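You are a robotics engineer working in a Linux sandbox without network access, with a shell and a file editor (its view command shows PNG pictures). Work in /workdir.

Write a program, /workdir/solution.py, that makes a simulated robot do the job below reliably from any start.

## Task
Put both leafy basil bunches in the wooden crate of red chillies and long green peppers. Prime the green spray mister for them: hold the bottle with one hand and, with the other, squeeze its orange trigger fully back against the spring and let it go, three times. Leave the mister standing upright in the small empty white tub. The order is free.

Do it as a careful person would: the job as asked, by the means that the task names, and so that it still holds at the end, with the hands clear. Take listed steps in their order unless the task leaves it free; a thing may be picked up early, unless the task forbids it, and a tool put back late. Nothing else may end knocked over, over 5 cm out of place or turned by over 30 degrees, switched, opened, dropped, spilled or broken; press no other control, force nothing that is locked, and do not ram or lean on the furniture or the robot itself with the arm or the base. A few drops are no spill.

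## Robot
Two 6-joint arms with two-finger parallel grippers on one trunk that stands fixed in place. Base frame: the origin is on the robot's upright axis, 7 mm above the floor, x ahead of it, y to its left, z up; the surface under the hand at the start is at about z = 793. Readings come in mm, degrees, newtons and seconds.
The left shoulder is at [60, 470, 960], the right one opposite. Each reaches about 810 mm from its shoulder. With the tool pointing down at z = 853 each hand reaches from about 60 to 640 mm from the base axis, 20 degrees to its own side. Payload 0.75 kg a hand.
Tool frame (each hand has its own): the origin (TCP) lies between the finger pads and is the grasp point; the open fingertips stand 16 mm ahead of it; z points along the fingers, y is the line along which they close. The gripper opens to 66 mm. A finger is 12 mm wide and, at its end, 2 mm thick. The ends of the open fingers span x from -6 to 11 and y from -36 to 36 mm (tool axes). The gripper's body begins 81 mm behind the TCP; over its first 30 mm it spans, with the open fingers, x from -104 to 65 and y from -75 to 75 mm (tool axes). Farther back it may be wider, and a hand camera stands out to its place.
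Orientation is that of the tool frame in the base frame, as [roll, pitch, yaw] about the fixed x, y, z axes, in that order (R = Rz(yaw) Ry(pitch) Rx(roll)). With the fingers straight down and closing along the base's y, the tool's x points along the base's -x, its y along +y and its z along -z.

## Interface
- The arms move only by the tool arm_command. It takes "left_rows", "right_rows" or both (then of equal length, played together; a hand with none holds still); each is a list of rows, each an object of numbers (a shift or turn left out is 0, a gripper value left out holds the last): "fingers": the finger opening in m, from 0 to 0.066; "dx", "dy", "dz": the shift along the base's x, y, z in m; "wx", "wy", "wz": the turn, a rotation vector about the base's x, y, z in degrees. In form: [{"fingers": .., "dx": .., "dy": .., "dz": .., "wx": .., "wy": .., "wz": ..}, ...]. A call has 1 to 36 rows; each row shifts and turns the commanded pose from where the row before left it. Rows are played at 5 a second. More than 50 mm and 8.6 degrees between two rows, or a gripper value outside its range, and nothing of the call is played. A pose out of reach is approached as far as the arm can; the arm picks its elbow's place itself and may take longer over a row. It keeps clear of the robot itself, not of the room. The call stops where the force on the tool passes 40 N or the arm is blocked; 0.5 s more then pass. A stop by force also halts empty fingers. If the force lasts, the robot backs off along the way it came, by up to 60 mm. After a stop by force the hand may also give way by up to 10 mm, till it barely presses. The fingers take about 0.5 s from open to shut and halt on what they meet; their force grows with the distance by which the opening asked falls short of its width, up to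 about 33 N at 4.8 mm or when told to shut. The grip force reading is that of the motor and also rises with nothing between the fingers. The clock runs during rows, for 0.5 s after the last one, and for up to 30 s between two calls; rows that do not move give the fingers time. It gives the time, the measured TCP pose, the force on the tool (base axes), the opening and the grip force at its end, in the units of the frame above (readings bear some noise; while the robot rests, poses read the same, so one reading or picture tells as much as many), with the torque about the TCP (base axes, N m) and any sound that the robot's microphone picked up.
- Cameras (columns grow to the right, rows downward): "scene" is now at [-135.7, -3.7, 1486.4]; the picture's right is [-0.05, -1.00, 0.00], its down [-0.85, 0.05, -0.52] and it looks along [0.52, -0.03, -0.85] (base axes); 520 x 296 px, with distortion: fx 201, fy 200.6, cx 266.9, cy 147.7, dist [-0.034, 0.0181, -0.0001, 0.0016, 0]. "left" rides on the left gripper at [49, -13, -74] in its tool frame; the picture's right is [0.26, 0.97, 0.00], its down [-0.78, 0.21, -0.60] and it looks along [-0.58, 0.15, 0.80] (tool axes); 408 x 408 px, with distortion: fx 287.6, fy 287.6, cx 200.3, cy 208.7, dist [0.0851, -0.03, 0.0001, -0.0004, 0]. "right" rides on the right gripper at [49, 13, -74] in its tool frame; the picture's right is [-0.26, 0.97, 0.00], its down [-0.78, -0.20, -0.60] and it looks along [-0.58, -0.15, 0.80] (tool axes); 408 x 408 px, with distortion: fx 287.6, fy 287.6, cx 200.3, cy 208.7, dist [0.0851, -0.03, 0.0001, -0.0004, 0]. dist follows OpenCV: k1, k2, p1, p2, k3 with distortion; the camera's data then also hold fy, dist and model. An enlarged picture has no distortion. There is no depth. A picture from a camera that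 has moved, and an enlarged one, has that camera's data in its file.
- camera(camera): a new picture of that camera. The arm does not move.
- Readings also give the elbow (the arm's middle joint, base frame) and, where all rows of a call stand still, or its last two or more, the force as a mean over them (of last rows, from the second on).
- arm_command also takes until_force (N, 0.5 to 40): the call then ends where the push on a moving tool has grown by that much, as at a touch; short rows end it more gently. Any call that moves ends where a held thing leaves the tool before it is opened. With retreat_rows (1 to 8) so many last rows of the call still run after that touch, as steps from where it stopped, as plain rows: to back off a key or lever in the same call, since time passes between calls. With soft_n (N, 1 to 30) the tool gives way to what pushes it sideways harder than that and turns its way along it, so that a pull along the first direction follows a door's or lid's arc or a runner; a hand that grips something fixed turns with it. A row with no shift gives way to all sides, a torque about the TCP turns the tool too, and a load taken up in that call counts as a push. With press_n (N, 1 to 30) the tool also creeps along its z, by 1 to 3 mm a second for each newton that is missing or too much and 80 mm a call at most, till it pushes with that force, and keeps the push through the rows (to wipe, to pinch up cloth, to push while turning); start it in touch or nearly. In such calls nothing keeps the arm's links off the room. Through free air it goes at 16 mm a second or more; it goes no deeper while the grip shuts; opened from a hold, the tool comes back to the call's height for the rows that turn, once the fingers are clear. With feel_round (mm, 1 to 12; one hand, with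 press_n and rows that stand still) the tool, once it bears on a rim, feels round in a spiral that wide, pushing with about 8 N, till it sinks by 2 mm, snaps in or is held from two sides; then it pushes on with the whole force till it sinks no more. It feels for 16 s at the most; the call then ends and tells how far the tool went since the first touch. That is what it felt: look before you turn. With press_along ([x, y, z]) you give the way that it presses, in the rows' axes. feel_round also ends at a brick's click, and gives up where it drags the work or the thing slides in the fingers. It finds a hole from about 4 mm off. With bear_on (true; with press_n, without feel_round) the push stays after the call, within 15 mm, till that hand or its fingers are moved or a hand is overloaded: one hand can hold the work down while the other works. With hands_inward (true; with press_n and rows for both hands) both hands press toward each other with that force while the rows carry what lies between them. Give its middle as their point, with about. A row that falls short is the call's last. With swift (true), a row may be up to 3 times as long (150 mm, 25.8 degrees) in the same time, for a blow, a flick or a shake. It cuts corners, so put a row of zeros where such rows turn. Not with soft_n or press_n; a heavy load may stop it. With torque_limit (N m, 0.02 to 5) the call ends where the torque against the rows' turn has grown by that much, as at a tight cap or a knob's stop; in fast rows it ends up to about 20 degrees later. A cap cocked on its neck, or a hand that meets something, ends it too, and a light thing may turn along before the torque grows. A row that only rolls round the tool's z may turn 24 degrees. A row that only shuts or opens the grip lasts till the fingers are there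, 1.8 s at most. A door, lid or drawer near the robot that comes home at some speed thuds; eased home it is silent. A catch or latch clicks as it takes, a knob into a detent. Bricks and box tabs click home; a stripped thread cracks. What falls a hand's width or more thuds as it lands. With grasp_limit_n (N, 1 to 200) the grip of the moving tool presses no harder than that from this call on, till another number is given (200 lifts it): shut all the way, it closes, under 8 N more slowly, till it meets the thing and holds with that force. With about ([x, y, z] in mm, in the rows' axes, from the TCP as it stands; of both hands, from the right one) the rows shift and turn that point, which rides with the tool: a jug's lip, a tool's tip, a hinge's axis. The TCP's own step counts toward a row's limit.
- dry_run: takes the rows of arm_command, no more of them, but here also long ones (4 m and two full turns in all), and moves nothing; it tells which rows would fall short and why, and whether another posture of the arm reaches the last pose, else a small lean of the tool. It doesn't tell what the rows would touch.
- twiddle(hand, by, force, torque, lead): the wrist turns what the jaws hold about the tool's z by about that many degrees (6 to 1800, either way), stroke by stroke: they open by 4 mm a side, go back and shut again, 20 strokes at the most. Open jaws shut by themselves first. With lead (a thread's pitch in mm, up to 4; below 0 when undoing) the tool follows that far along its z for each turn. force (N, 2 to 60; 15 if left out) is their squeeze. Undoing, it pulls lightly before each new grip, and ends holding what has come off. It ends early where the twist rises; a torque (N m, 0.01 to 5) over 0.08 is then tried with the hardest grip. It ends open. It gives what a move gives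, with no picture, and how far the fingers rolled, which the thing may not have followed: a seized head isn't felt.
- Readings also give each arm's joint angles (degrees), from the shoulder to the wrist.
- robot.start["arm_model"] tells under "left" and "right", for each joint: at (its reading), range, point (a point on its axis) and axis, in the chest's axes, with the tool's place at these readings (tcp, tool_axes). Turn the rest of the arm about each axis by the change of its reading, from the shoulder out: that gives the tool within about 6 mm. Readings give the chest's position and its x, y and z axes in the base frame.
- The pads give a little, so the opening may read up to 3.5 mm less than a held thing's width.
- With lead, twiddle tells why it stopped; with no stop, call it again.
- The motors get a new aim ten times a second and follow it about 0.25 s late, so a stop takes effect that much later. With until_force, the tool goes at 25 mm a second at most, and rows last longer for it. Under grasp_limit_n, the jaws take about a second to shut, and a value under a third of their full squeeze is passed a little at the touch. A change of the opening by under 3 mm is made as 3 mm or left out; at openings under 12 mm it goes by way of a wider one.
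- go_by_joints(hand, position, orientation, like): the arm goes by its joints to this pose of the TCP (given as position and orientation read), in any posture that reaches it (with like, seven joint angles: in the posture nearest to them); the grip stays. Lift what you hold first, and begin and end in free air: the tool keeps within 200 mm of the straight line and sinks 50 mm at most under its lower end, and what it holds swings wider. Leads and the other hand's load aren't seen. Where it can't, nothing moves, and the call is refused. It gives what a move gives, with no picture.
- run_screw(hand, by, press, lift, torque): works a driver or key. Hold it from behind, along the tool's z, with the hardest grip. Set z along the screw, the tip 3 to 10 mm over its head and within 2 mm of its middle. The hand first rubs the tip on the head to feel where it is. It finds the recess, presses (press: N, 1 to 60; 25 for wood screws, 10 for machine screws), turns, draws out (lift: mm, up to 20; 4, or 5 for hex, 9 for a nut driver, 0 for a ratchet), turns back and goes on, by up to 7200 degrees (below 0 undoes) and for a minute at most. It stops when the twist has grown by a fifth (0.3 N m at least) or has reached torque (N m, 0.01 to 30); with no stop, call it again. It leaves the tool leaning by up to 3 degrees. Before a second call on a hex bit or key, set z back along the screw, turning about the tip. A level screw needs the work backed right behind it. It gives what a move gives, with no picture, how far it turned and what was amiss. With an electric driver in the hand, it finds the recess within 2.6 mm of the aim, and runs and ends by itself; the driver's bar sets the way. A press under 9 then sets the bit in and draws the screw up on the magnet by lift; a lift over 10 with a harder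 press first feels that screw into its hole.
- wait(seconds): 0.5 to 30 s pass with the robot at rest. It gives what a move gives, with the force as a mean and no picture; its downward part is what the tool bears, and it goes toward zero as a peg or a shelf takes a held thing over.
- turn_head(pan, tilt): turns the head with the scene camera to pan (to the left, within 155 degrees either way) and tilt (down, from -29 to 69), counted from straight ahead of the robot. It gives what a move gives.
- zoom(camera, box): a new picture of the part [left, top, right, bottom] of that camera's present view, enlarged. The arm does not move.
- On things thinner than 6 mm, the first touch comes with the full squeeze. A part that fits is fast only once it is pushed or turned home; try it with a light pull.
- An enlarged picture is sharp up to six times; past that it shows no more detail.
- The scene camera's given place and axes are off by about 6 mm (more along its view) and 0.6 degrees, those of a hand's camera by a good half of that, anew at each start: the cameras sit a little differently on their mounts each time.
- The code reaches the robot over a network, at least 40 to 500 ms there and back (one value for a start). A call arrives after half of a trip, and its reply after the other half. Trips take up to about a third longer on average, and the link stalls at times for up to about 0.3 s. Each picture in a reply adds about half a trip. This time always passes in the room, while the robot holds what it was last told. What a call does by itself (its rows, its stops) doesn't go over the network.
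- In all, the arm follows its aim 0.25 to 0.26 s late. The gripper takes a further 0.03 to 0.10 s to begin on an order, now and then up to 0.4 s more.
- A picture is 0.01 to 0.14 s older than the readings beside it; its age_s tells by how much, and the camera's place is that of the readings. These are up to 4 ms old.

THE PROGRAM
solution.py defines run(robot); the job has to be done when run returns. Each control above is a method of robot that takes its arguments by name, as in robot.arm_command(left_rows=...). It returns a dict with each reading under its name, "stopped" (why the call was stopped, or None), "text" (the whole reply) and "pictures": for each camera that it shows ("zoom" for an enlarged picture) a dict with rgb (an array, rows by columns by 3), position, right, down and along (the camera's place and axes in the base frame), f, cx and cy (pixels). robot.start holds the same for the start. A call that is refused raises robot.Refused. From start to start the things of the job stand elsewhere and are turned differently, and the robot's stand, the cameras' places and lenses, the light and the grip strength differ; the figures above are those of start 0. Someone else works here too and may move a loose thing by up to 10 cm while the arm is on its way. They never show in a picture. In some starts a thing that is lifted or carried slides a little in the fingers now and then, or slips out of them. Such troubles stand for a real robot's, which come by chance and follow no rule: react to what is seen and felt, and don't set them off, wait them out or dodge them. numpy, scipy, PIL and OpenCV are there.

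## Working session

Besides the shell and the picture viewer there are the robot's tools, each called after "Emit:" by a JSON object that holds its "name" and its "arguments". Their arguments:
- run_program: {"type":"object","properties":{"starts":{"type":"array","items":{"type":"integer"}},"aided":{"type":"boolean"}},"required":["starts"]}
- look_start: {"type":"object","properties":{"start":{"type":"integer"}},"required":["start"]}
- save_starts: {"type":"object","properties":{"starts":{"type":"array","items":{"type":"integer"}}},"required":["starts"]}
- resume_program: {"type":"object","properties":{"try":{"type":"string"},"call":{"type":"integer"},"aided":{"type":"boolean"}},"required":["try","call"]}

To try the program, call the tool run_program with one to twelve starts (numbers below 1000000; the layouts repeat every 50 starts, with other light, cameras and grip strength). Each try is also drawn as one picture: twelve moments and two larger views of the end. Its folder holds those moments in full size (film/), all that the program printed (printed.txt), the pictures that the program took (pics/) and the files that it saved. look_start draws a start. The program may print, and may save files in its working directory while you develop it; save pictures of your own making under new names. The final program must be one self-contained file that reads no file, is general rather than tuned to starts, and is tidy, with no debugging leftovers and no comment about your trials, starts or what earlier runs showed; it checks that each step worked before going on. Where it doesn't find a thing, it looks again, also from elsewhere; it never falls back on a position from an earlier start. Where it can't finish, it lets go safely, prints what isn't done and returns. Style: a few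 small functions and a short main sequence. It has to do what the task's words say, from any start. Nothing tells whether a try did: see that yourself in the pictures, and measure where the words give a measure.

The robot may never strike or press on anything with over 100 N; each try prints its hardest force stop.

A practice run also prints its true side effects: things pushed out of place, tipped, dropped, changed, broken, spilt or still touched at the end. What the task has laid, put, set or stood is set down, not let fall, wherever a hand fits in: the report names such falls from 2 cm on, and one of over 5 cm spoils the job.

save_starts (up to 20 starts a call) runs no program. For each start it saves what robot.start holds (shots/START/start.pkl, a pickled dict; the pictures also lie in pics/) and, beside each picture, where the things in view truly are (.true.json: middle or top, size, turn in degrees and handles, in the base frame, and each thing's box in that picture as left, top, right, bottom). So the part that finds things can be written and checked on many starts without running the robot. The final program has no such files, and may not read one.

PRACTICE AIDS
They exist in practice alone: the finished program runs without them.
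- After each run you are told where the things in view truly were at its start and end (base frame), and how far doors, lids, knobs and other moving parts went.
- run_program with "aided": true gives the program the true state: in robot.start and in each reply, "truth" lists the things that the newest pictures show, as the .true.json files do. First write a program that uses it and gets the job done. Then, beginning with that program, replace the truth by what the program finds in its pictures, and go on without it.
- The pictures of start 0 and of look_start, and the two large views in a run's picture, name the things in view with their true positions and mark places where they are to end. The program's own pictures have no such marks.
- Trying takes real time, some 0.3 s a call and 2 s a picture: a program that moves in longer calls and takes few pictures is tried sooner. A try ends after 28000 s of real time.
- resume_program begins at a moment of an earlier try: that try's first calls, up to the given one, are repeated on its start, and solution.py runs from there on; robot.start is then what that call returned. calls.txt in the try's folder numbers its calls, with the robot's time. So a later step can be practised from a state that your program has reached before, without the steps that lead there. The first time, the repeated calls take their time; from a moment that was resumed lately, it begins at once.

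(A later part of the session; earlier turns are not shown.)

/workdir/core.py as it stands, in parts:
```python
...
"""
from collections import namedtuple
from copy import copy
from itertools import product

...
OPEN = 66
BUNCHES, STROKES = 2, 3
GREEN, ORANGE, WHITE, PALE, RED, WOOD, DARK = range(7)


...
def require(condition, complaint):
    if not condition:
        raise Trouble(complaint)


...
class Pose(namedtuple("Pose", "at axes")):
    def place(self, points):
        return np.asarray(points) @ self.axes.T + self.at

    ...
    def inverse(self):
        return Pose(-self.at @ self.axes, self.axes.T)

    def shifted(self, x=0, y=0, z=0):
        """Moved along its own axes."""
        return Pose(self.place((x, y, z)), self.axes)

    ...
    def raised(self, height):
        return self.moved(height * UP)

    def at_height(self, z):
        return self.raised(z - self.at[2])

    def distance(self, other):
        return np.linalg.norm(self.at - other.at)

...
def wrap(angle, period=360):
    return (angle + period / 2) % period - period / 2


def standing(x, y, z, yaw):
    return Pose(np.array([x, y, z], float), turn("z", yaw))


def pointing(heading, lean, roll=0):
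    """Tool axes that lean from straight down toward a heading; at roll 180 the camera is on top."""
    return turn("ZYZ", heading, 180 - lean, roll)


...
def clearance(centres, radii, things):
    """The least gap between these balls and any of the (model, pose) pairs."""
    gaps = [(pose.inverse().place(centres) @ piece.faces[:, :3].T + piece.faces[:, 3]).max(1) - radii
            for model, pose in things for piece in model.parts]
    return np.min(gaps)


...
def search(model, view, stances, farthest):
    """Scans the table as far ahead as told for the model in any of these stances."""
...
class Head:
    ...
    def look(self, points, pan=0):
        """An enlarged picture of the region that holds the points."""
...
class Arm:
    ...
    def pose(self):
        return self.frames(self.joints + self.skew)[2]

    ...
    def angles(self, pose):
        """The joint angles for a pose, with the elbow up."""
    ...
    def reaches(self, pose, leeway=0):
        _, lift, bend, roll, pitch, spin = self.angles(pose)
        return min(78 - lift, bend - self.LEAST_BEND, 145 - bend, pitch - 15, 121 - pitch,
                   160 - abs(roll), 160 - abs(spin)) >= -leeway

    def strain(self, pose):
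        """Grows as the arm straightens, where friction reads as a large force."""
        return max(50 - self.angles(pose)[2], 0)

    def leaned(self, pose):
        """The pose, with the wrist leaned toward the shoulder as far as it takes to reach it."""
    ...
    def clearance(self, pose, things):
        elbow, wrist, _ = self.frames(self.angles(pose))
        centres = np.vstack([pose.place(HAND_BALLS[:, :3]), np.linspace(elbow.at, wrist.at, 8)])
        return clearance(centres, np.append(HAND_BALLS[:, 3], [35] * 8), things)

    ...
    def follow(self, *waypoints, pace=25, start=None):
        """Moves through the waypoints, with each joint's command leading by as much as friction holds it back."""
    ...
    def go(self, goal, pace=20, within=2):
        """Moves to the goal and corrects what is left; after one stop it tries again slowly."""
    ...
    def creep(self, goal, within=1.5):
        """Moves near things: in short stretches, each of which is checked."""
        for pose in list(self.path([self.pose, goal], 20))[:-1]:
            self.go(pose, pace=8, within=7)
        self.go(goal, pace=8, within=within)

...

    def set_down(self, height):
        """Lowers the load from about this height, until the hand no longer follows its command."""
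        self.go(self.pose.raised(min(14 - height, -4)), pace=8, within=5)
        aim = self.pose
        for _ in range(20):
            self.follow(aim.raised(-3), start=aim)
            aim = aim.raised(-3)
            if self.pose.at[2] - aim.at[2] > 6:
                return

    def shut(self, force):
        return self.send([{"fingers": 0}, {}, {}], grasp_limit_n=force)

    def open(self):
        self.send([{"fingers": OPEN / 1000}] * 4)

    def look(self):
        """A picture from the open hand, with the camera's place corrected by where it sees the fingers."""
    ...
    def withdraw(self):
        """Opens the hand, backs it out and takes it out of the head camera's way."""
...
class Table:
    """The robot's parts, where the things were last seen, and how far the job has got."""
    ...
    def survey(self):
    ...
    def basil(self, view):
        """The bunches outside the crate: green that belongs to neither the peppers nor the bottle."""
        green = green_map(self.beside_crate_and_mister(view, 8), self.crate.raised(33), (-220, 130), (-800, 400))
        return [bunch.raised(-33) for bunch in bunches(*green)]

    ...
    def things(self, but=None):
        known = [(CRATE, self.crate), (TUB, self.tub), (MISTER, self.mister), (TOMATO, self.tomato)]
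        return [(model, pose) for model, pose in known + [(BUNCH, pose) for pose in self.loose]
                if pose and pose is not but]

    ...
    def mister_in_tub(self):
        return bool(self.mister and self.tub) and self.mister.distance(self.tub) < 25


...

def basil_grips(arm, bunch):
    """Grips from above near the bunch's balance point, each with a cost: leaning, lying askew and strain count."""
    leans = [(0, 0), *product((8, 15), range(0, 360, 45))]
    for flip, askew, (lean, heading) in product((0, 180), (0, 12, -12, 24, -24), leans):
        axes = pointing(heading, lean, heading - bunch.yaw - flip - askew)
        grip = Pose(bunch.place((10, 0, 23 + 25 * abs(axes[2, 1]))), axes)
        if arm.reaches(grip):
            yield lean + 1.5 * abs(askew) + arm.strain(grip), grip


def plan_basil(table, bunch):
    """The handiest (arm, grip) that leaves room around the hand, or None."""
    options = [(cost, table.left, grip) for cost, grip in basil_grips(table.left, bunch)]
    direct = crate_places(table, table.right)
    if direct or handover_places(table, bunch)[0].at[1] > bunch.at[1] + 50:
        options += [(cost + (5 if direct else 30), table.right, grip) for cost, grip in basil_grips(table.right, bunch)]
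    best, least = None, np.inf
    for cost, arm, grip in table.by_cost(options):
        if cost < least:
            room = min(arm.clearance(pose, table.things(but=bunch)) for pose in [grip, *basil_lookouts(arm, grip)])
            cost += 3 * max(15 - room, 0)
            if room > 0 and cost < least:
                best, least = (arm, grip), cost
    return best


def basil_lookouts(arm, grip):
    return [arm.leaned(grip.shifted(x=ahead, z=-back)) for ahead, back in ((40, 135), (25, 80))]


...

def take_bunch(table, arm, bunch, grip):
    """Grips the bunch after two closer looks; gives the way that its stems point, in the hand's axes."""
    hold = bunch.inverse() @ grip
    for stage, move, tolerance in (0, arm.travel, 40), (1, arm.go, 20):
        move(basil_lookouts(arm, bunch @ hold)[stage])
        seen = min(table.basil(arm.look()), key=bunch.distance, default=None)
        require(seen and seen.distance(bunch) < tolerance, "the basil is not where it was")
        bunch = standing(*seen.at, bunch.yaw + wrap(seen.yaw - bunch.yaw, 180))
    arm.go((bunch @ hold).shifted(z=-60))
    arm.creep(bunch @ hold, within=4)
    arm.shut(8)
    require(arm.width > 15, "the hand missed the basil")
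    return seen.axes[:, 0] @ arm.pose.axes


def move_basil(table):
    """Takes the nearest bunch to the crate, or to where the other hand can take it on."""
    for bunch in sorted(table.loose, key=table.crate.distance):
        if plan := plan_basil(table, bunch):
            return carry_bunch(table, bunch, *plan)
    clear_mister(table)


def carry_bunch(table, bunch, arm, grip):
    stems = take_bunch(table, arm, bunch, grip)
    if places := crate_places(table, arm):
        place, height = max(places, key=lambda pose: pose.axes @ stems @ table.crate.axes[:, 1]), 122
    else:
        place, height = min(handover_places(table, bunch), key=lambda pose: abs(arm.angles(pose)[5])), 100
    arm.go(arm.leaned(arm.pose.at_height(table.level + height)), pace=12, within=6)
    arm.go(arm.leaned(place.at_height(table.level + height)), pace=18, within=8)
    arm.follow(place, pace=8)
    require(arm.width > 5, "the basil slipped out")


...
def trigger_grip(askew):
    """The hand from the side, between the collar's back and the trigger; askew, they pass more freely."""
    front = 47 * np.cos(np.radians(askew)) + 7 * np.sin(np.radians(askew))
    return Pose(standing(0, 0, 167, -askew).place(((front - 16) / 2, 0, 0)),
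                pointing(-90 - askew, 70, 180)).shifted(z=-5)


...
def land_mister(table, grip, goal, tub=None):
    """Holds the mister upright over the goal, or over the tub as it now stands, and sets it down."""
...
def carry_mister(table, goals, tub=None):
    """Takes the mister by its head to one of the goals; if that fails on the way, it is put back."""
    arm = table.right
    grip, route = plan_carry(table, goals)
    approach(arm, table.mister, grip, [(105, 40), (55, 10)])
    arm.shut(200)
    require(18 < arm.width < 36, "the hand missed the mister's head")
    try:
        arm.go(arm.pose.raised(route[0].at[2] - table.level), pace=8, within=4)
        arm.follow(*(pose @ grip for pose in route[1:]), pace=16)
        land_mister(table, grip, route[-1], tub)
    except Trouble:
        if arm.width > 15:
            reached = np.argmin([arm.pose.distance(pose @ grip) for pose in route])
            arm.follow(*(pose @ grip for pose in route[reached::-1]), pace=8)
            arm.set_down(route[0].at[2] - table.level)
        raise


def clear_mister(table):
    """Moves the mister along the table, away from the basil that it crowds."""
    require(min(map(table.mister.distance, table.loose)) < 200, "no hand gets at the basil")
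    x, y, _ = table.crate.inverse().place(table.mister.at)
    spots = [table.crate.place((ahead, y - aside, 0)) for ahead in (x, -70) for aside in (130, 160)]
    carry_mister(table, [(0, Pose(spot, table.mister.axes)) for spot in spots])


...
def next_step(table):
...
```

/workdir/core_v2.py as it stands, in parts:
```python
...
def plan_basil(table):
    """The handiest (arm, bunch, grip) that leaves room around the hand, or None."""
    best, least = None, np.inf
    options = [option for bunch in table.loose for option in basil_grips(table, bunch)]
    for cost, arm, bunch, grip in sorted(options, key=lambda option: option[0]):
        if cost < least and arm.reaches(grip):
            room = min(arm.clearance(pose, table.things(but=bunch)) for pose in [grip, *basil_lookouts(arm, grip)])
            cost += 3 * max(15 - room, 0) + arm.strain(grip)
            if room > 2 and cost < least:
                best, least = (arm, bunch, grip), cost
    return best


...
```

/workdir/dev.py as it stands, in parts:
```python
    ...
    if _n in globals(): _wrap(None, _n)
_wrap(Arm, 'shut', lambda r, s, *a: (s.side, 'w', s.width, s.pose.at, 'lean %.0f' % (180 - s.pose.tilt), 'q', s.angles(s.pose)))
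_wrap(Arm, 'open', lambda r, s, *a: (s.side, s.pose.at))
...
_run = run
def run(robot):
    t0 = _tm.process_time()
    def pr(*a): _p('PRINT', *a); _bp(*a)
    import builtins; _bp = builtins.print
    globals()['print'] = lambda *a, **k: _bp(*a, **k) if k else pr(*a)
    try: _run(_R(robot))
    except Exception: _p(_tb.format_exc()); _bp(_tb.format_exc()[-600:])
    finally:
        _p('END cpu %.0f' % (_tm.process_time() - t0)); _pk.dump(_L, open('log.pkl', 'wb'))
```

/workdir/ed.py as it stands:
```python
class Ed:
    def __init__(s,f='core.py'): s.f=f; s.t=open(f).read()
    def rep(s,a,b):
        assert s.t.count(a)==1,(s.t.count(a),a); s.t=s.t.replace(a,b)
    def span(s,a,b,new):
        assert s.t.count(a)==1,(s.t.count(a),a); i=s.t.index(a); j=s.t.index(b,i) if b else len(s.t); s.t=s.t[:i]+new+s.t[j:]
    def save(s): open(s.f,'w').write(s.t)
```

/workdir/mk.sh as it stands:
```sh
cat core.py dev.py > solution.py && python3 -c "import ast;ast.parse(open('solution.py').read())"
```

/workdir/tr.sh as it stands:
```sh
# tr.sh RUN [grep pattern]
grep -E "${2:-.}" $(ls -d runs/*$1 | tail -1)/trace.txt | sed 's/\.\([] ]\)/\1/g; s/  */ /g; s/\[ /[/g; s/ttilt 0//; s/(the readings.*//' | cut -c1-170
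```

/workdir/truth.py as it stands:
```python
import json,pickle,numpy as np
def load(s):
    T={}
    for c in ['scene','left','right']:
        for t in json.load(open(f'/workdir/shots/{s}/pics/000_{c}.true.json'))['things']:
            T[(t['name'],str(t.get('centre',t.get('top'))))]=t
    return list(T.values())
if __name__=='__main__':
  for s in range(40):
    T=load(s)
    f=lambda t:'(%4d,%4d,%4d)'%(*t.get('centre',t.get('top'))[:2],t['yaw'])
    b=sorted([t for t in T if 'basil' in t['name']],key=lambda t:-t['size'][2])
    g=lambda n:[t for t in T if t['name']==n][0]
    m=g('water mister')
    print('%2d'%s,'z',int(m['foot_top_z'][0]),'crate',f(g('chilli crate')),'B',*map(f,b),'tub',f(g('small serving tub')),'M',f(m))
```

```bash
cd /workdir && sh tr.sh 019_start23 'held [bw]|shut|open|basil v|PRINT|count' | cut -c1-130 | head -40; echo; sh tr.sh 019_start39 'shut|heard' | cut -c1-110 | tail -9
```

```text
[7 13s] basil v1 | [414 -126 800] 125 ERR [-0 20] 15 112 | [393 45 800] 1 ERR [-42 0] -3 113
[8 13s] count_packed [585 243] 0 level 800
[31 70s] basil v9 | [415 -132 796] 125 ERR [-6 20] 15 112 | [395 40 796] 2 ERR [-40 -5] -2 113
[32 70s] count_packed [603 270] 0 level 796
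[35 85s] basil v11 | [400 39 796] 6 ERR [-35 -6] 2 113
[37 87s] basil v12 | [402 39 796] 6 ERR [-34 -7] 2 113
[44 97s] held basil [421 43 820] [-16 4 -4] tilt 0 foot 790.0 w 52.6
[44 97s] shut left w 52.6 [413 42 819] lean 15 q [-56 65 40 15 79 -65]
[45 100s] held basil [419 44 918] [-17 5 17] tilt 13 foot 857.0 w 50.0
[46 103s] held basil [475 139 922] [63 -10 88] tilt 0 foot 790.0 w 29.8
[46 103s] PRINT stopped in row 8 (left hand): the held thing left the tool; the commanded pose is now the measured one
[47 105s] open left [468 135 921]
[54 116s] basil v13 | [416 -132 796] 126 ERR [-7 20] 16 112 | [418 73 796] -158 ERR [-40 5] 168 113
[55 116s] count_packed [603 252] 0 level 796
[58 127s] basil v15 | [427 64 796] 106 ERR [-37 -7] 72 113 | [430 -134 796] 104 ERR [-13 7] -6 112
[61 130s] basil v16 | [429 59 796] 108 ERR [-38 -12] 74 113 | [430 -137 796] 103 ERR [-16 8] -7 112
[70 143s] held basil [432 -127 818] [-7 1 -2] tilt 0 foot 790.0 w 54.8
[70 143s] shut right w 54.8 [427 -128 818] lean 8 q [44 55 58 -3 74 -58]
[71 145s] held basil [433 -126 892] [-6 1 -2] tilt 0 foot 864.0 w 54.6
[72 151s] held basil [440 -14 902] [-14 -3 -1] tilt 12 foot 864.0 w 54.6
[73 154s] held basil [439 -15 824] [-13 -3 -1] tilt 8 foot 790.0 w 54.6
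[74 156s] open right [433 -17 823]
[82 170s] basil v17 | [418 73 796] -158 ERR [-40 5] 168 113 | [413 -21 796] -2 ERR [-41 1] -8 112
[83 170s] count_packed [612 279] 0 level 796
[86 179s] basil v19 | [418 -20 796] 4 ERR [-37 0] -2 112 | [411 64 796] 27 ERR [-51 2] -7 113
[89 183s] basil v20 | [418 -21 796] -169 ERR [-37 -1] -175 112 | [399 58 796] 79 ERR [-64 3] 45 113
[89 183s] PRINT the left arm does not reach
[95 195s] basil v21 | [418 73 796] 25 ERR [-40 5] -9 113 | [414 -21 796] -2 ERR [-41 0] -8 112
[96 195s] count_packed [603 279] 0 level 796
[99 205s] basil v23 | [417 -20 796] 4 ERR [-37 0] -2 112 | [412 64 796] 23 ERR [-50 1] -11 113
[104 210s] basil v24 | [417 -21 796] -170 ERR [-37 -0] -176 112 | [400 58 796] 76 ERR [-63 3] 42 113
[110 219s] held basil [437 -18 817] [-17 1 3] tilt 0 foot 790.0 w 55.2
[110 219s] shut left w 55.2 [428 -19 817] lean 15 q [-58 74 22 14 79 -70]
[111 222s] held basil [438 -19 916] [-18 2 4] tilt 7 foot 883.0 w 55.0
[112 229s] held basil [520 227 922] [-15 -1 5] tilt 20 foot 870.0 w 54.0
[113 231s] held basil [519 228 876] [-15 -1 4] tilt 17 foot 828.0 w 54.0
[114 234s] open left [512 224 875]
[121 245s] basil v25 | [418 73 796] -158 ERR [-40 5] 168 113
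[122 245s] count_packed [4383 675] 1 level 796
[122 245s] PRINT no hand gets at the basil

[91 173s] shut right w 23.8 [285 -387 1003] lean 1 q [21 -10 112 -1 78 93]
[122 225s] shut right w 41.9 [315 -103 901] lean 71 q [35 31 118 110 56 32]
[141 256s] !! ['heard: click'] None
[141 256s] shut left w 52.4 [304 -81 963] lean 70 q [-83 49 66 80 61 71]
[143 259s] !! ['heard: click'] None
[143 259s] shut left w 51.7 [304 -81 962] lean 70 q [-83 49 66 80 61 70]
[145 262s] !! ['heard: click'] None
[145 262s] shut left w 51.4 [303 -81 962] lean 70 q [-83 49 66 80 61 70]
[176 315s] shut right w 23.7 [314 -96 1001] lean 0 q [56 30 65 0 85 143]
```

```bash
cd /workdir && cat > sl.py <<'E'
"""slides in hand"""
import glob,re,sys,numpy as np
for f in sorted(glob.glob(f'runs/{sys.argv[1]}_*/trace.txt')):
    eps=[];cur=[]
    for l in open(f):
        m=re.search(r'^\[(\d+).*held (basil|water) \[(.*?)\] \[(.*?)\] tilt (\d+) foot (\S+) w (\S+)',l)
        if m: cur.append((int(m[1]),m[2],np.array(m[4].split(),float),int(m[5]),float(m[6]),float(m[7])))
        if ' open ' in l and cur: eps.append(cur); cur=[]
    o=[]
    for e in eps:
        if e[0][1]=='water' and e[0][5]>32: continue
        c=e[:-1] if e[0][1]=='basil' and len(e)>1 else e
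        d=max(np.linalg.norm((x[2]-e[0][2])[[0,2]]) for x in c)
        o.append('%s#%d d%.0f t%d w%.0f>%.0f'%(e[0][1][0],e[0][0],d,max(x[3] for x in c),e[0][5],c[-1][5]))
    print(f[14:-10].ljust(4),' | '.join(o))
E
python3 sl.py 019; sh tr.sh 019_start33 | sed -n '/stand_in_tub/,$p' | grep -v "scene" | cut -c1-150 | head -24
```

```text
1    b#47 d1 t2 w53>53 | b#71 d6 t12 w58>55 | b#97 d1 t6 w51>51 | w#121 d8 t4 w24>24 | w#220 d11 t2 w24>24
19   b#43 d8 t15 w53>52 | b#64 d1 t8 w56>56 | b#88 d6 t3 w54>54 | w#111 d8 t2 w24>24 | w#193 d1 t1 w24>24
20   b#45 d4 t0 w48>48 | b#68 d6 t2 w54>54 | b#107 d2 t17 w55>54 | w#128 d4 t1 w24>24 | w#213 d3 t1 w24>24
23   b#44 d21 t13 w53>50 | b#70 d7 t12 w55>55 | b#110 d3 t20 w55>54
24   b#45 d1 t3 w53>53 | b#73 d1 t15 w57>57 | w#99 d15 t3 w24>24 | w#188 d7 t2 w24>24
33   b#57 d4 t14 w52>50 | b#81 d3 t12 w53>50 | w#103 d7 t2 w24>24 | w#192 d49 t0 w24>0 | w#210 d4 t1 w24>24
39   b#45 d1 t15 w52>52 | b#67 d2 t18 w50>50 | w#91 d4 t1 w24>24 | w#176 d2 t1 w24>24
9    b#56 d1 t1 w49>49 | b#82 d1 t14 w54>54 | w#104 d3 t1 w24>24 | w#195 d5 t2 w24>24
[179 413s] stand_in_tub
[179 413s] plan_carry lean 30 q [48 17 69 22 73 132] [24 32 48 28 89 112] [394 -129 893] [473 -182 893] 94
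[182 425s] fit mister right v35 0.52 [322 -74 809] yaw 94 tilt 0 moved [5 3 1] ERR [-2 3 2] 1  ([-0.2, 0.7, 2.7], 0.3)
[185 430s] fit mister right v36 0.65 [322 -74 809] yaw 93 tilt 1 moved [0 -0 0] ERR [-2 3 2] 0  ([0.2, 1.0, 2.0], 0.31)
[192 443s] held water [326 -83 1021] [-41 0 94] tilt 0 foot 807.0 w 23.8
[192 443s] shut right w 23.8 [322 -80 1016] lean 31 q [47 19 83 25 58 124]
[193 446s] held water [326 -81 1071] [-70 1 134] tilt 0 foot 807.0 w 0.0
[193 446s] !! [] stopped in row 7 (right hand): the held thing left the tool; the commanded pose is now the measured one
[193 446s] PRINT stopped in row 7 (right hand): the held thing left the tool; the commanded pose is now the measured one
[194 448s] open right [323 -78 1067]
[197 455s] basil v37
[198 455s] count_packed [5400 5580] 2 level 808
[198 455s] stand_in_tub
[198 455s] plan_carry lean 15 q [53 25 54 10 90 139] [29 39 32 14 102 118] [393 -130 893] [472 -183 893] 95
[201 464s] fit mister right v39 0.55 [321 -74 806] yaw 94 tilt 0 moved [6 4 -2] ERR [-1 4 -1] 1  ([-0.5, 0.4, 3.0], 0.31)
[203 468s] fit mister right v40 0.62 [321 -74 805] yaw 94 tilt 1 moved [-0 -0 -1] ERR [-1 4 -2] 1  ([-0.4, 0.7, 2.3], 0.31)
[210 481s] held water [320 -81 1016] [-15 4 95] tilt 0 foot 807.0 w 23.8
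[210 481s] shut right w 23.8 [318 -79 1013] lean 15 q [52 25 71 11 72 136]
[211 484s] held water [322 -81 1093] [-16 5 95] tilt 1 foot 884.0 w 23.8
[212 486s] held water [321 -81 1098] [-15 5 95] tilt 0 foot 889.0 w 23.8
[213 490s] held water [473 -189 1106] [-18 3 97] tilt 1 foot 896.0 w 23.8
[215 496s] held water [474 -190 1039] [-19 3 97] tilt 0 foot 828.0 w 23.8
[216 497s] held water [474 -190 1036] [-19 3 97] tilt 0 foot 825.0 w 23.8
[217 499s] held water [474 -190 1032] [-18 2 96] tilt 1 foot 822.0 w 23.8
```

```bash
cd /workdir && python3 - <<'E'
from ed import Ed
e=Ed()
e.rep("from collections import namedtuple\n","from collections import namedtuple\nfrom contextlib import contextmanager, suppress\n")
e.span("def basil_grips(","def plan_basil(",'''def basil_grips(bunch):
    """Grips from above, each with a cost for how far it is from upright and square at the balance point."""
    leans = [(0, 0), *product((8, 15, 25), range(0, 360, 45))]
    spots = [(0, 12, 0), (20, -8, 0), (15, 22, 0), (25, 22, 9), (25, 22, -9)]
    for flip, askew, (lean, heading) in product((0, 180), range(-36, 37, 12), leans):
        axes = pointing(heading, lean, heading - bunch.yaw - flip - askew)
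        uneven = 20 * abs(axes[2, 1])
        for cost, along, aside in spots:
            yield cost + lean + uneven + 1.5 * abs(askew), Pose(bunch.place((along, aside, 22 + uneven)), axes)


''')
e.rep("basil_grips(table.left, bunch)","basil_grips(bunch)")
e.rep("basil_grips(table.right, bunch)","basil_grips(bunch)")
e.rep('''        if cost < least:
            room = min(arm.clearance(pose, table.things(but=bunch)) for pose in [grip, *basil_lookouts(arm, grip)])
            cost += 3 * max(15 - room, 0)
            if room > 0 and cost < least:
''','''        if cost < least and arm.reaches(grip):
            room = min(arm.clearance(pose, table.things(but=bunch)) for pose in [grip, *basil_lookouts(arm, grip)])
            cost += arm.strain(grip) + max(15 - room, 0) ** 2 / 4
            if room > -8 and cost < least:
''')
e.span("def take_bunch(","def move_basil(",'''def take_bunch(table, arm, bunch, grip):
    """Grips the bunch after two closer looks; gives the way that its stems point, in the hand's axes."""
    hold, stems = bunch.inverse() @ grip, bunch.axes[:, 0]
    for stage, move, tolerance in (0, arm.travel, 40), (1, arm.go, 20):
        move(basil_lookouts(arm, bunch @ hold)[stage])
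        seen = min(table.basil(arm.look()), key=bunch.distance, default=None)
        require(seen and seen.distance(bunch) < tolerance, "the basil is not where it was")
        turned = wrap(seen.yaw - bunch.yaw, 180)
        bunch, stems = standing(*seen.at, bunch.yaw + turned * (abs(turned) < tolerance)), stems + seen.axes[:, 0]
    arm.go((bunch @ hold).shifted(z=-60))
    arm.creep(bunch @ hold, within=4)
    arm.shut(10)
    require(arm.width > 15, "the hand missed the basil")
    return stems @ arm.pose.axes


''')
e.span("    arm.go(arm.leaned(arm.pose.at_height","\n\n# ----",'''    way = [arm.pose, *(arm.leaned(end.at_height(table.level + height)) for end in (arm.pose, place))]
    with arm.carrying(way):
        arm.go(way[1], pace=12, within=6)
        arm.go(way[2], pace=18, within=12)
    with suppress(Slip):  # the bunch may come free as it touches down
        arm.follow(place, pace=8)
''')
e.rep('''    def set_down(self, height):''','''    @contextmanager
    def carrying(self, way):
        """If a carry along these poses fails with the load still in hand, takes it back to the first one."""
        try:
            yield
        except Trouble as trouble:
            if self.width > 10 and not isinstance(trouble, Slip):
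                reached = np.argmin([self.pose.distance(pose) for pose in way])
                self.follow(*way[reached::-1], pace=8)
            raise
        require(self.width > 10, f"the {self.side} hand lost its load")

    def set_down(self, height):''')
e.span("    try:\n        arm.go(arm.pose.raised(route","\n\ndef clear_mister",'''    way = [arm.pose, arm.pose.raised(route[0].at[2] - table.level), *(pose @ grip for pose in route[1:])]
    with arm.carrying(way):
        arm.go(way[1], pace=8, within=4)
        arm.follow(*way[2:], pace=16)
        land_mister(table, grip, route[-1], tub)
''')
e.rep("standing(0, 0, 167, -askew)","standing(0, 0, 163, -askew)")
e.span("def run(robot):",None,'''def unfinished(table):
    goals = {"both basil bunches in the crate": table.packed >= BUNCHES and not table.loose,
             "three squeezes of the trigger": table.strokes >= STROKES,
             "the mister upright in the tub": table.mister_in_tub()}
    return [goal for goal, done in goals.items() if not done]


def run(robot):
    table = Table(robot)
    for _ in range(MOST_STEPS):
        try:
            table.left.withdraw()
            table.right.withdraw()
            table.survey()
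            if not (step := next_step(table)):
                break
            step(table)
            table.troubles = 0
        except (Trouble, robot.Refused) as trouble:
            print("Looking again:", trouble)
            table.troubles += 1
            if table.troubles > MOST_RETRIES:
                break
    for arm in (table.left, table.right):
        with suppress(Trouble, robot.Refused):
            arm.withdraw()
    print("Not done: " + ", ".join(unfinished(table)) if unfinished(table) else "Done.")
''')
e.rep("BUNCHES, STROKES = 2, 3\n","BUNCHES, STROKES = 2, 3\nMOST_STEPS, MOST_RETRIES = 20, 4\n")
e.save()
e=Ed('dev.py')
e.rep("'q', s.angles(s.pose)))","'q', s.angles(s.pose), *[(k, v) for k, v in _T.get('water mister trigger', {}).items() if k not in ('name', 'centre', 'size', 'yaw', 'tilt', 'foot_top_z') and s.side == 'left' and s.pose.tilt < 130][:1]))")
e.save()
E
python3 -c "
import truth; print([t for t in truth.load(0) if 'trigger' in t['name']][0])"; sh mk.sh
```

```text
{'name': 'water mister trigger', 'centre': [377.0, -286.0, 973.0], 'handles': [[372.0, -281.0, 968.0]], 'moves': 'turns', 'axis': [-0.66, -0.75, 0.0], 'pivot': [380.0, -288.0, 996.0], 'now': -0.0, 'shut_open': [0.0, 20.0]}
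```

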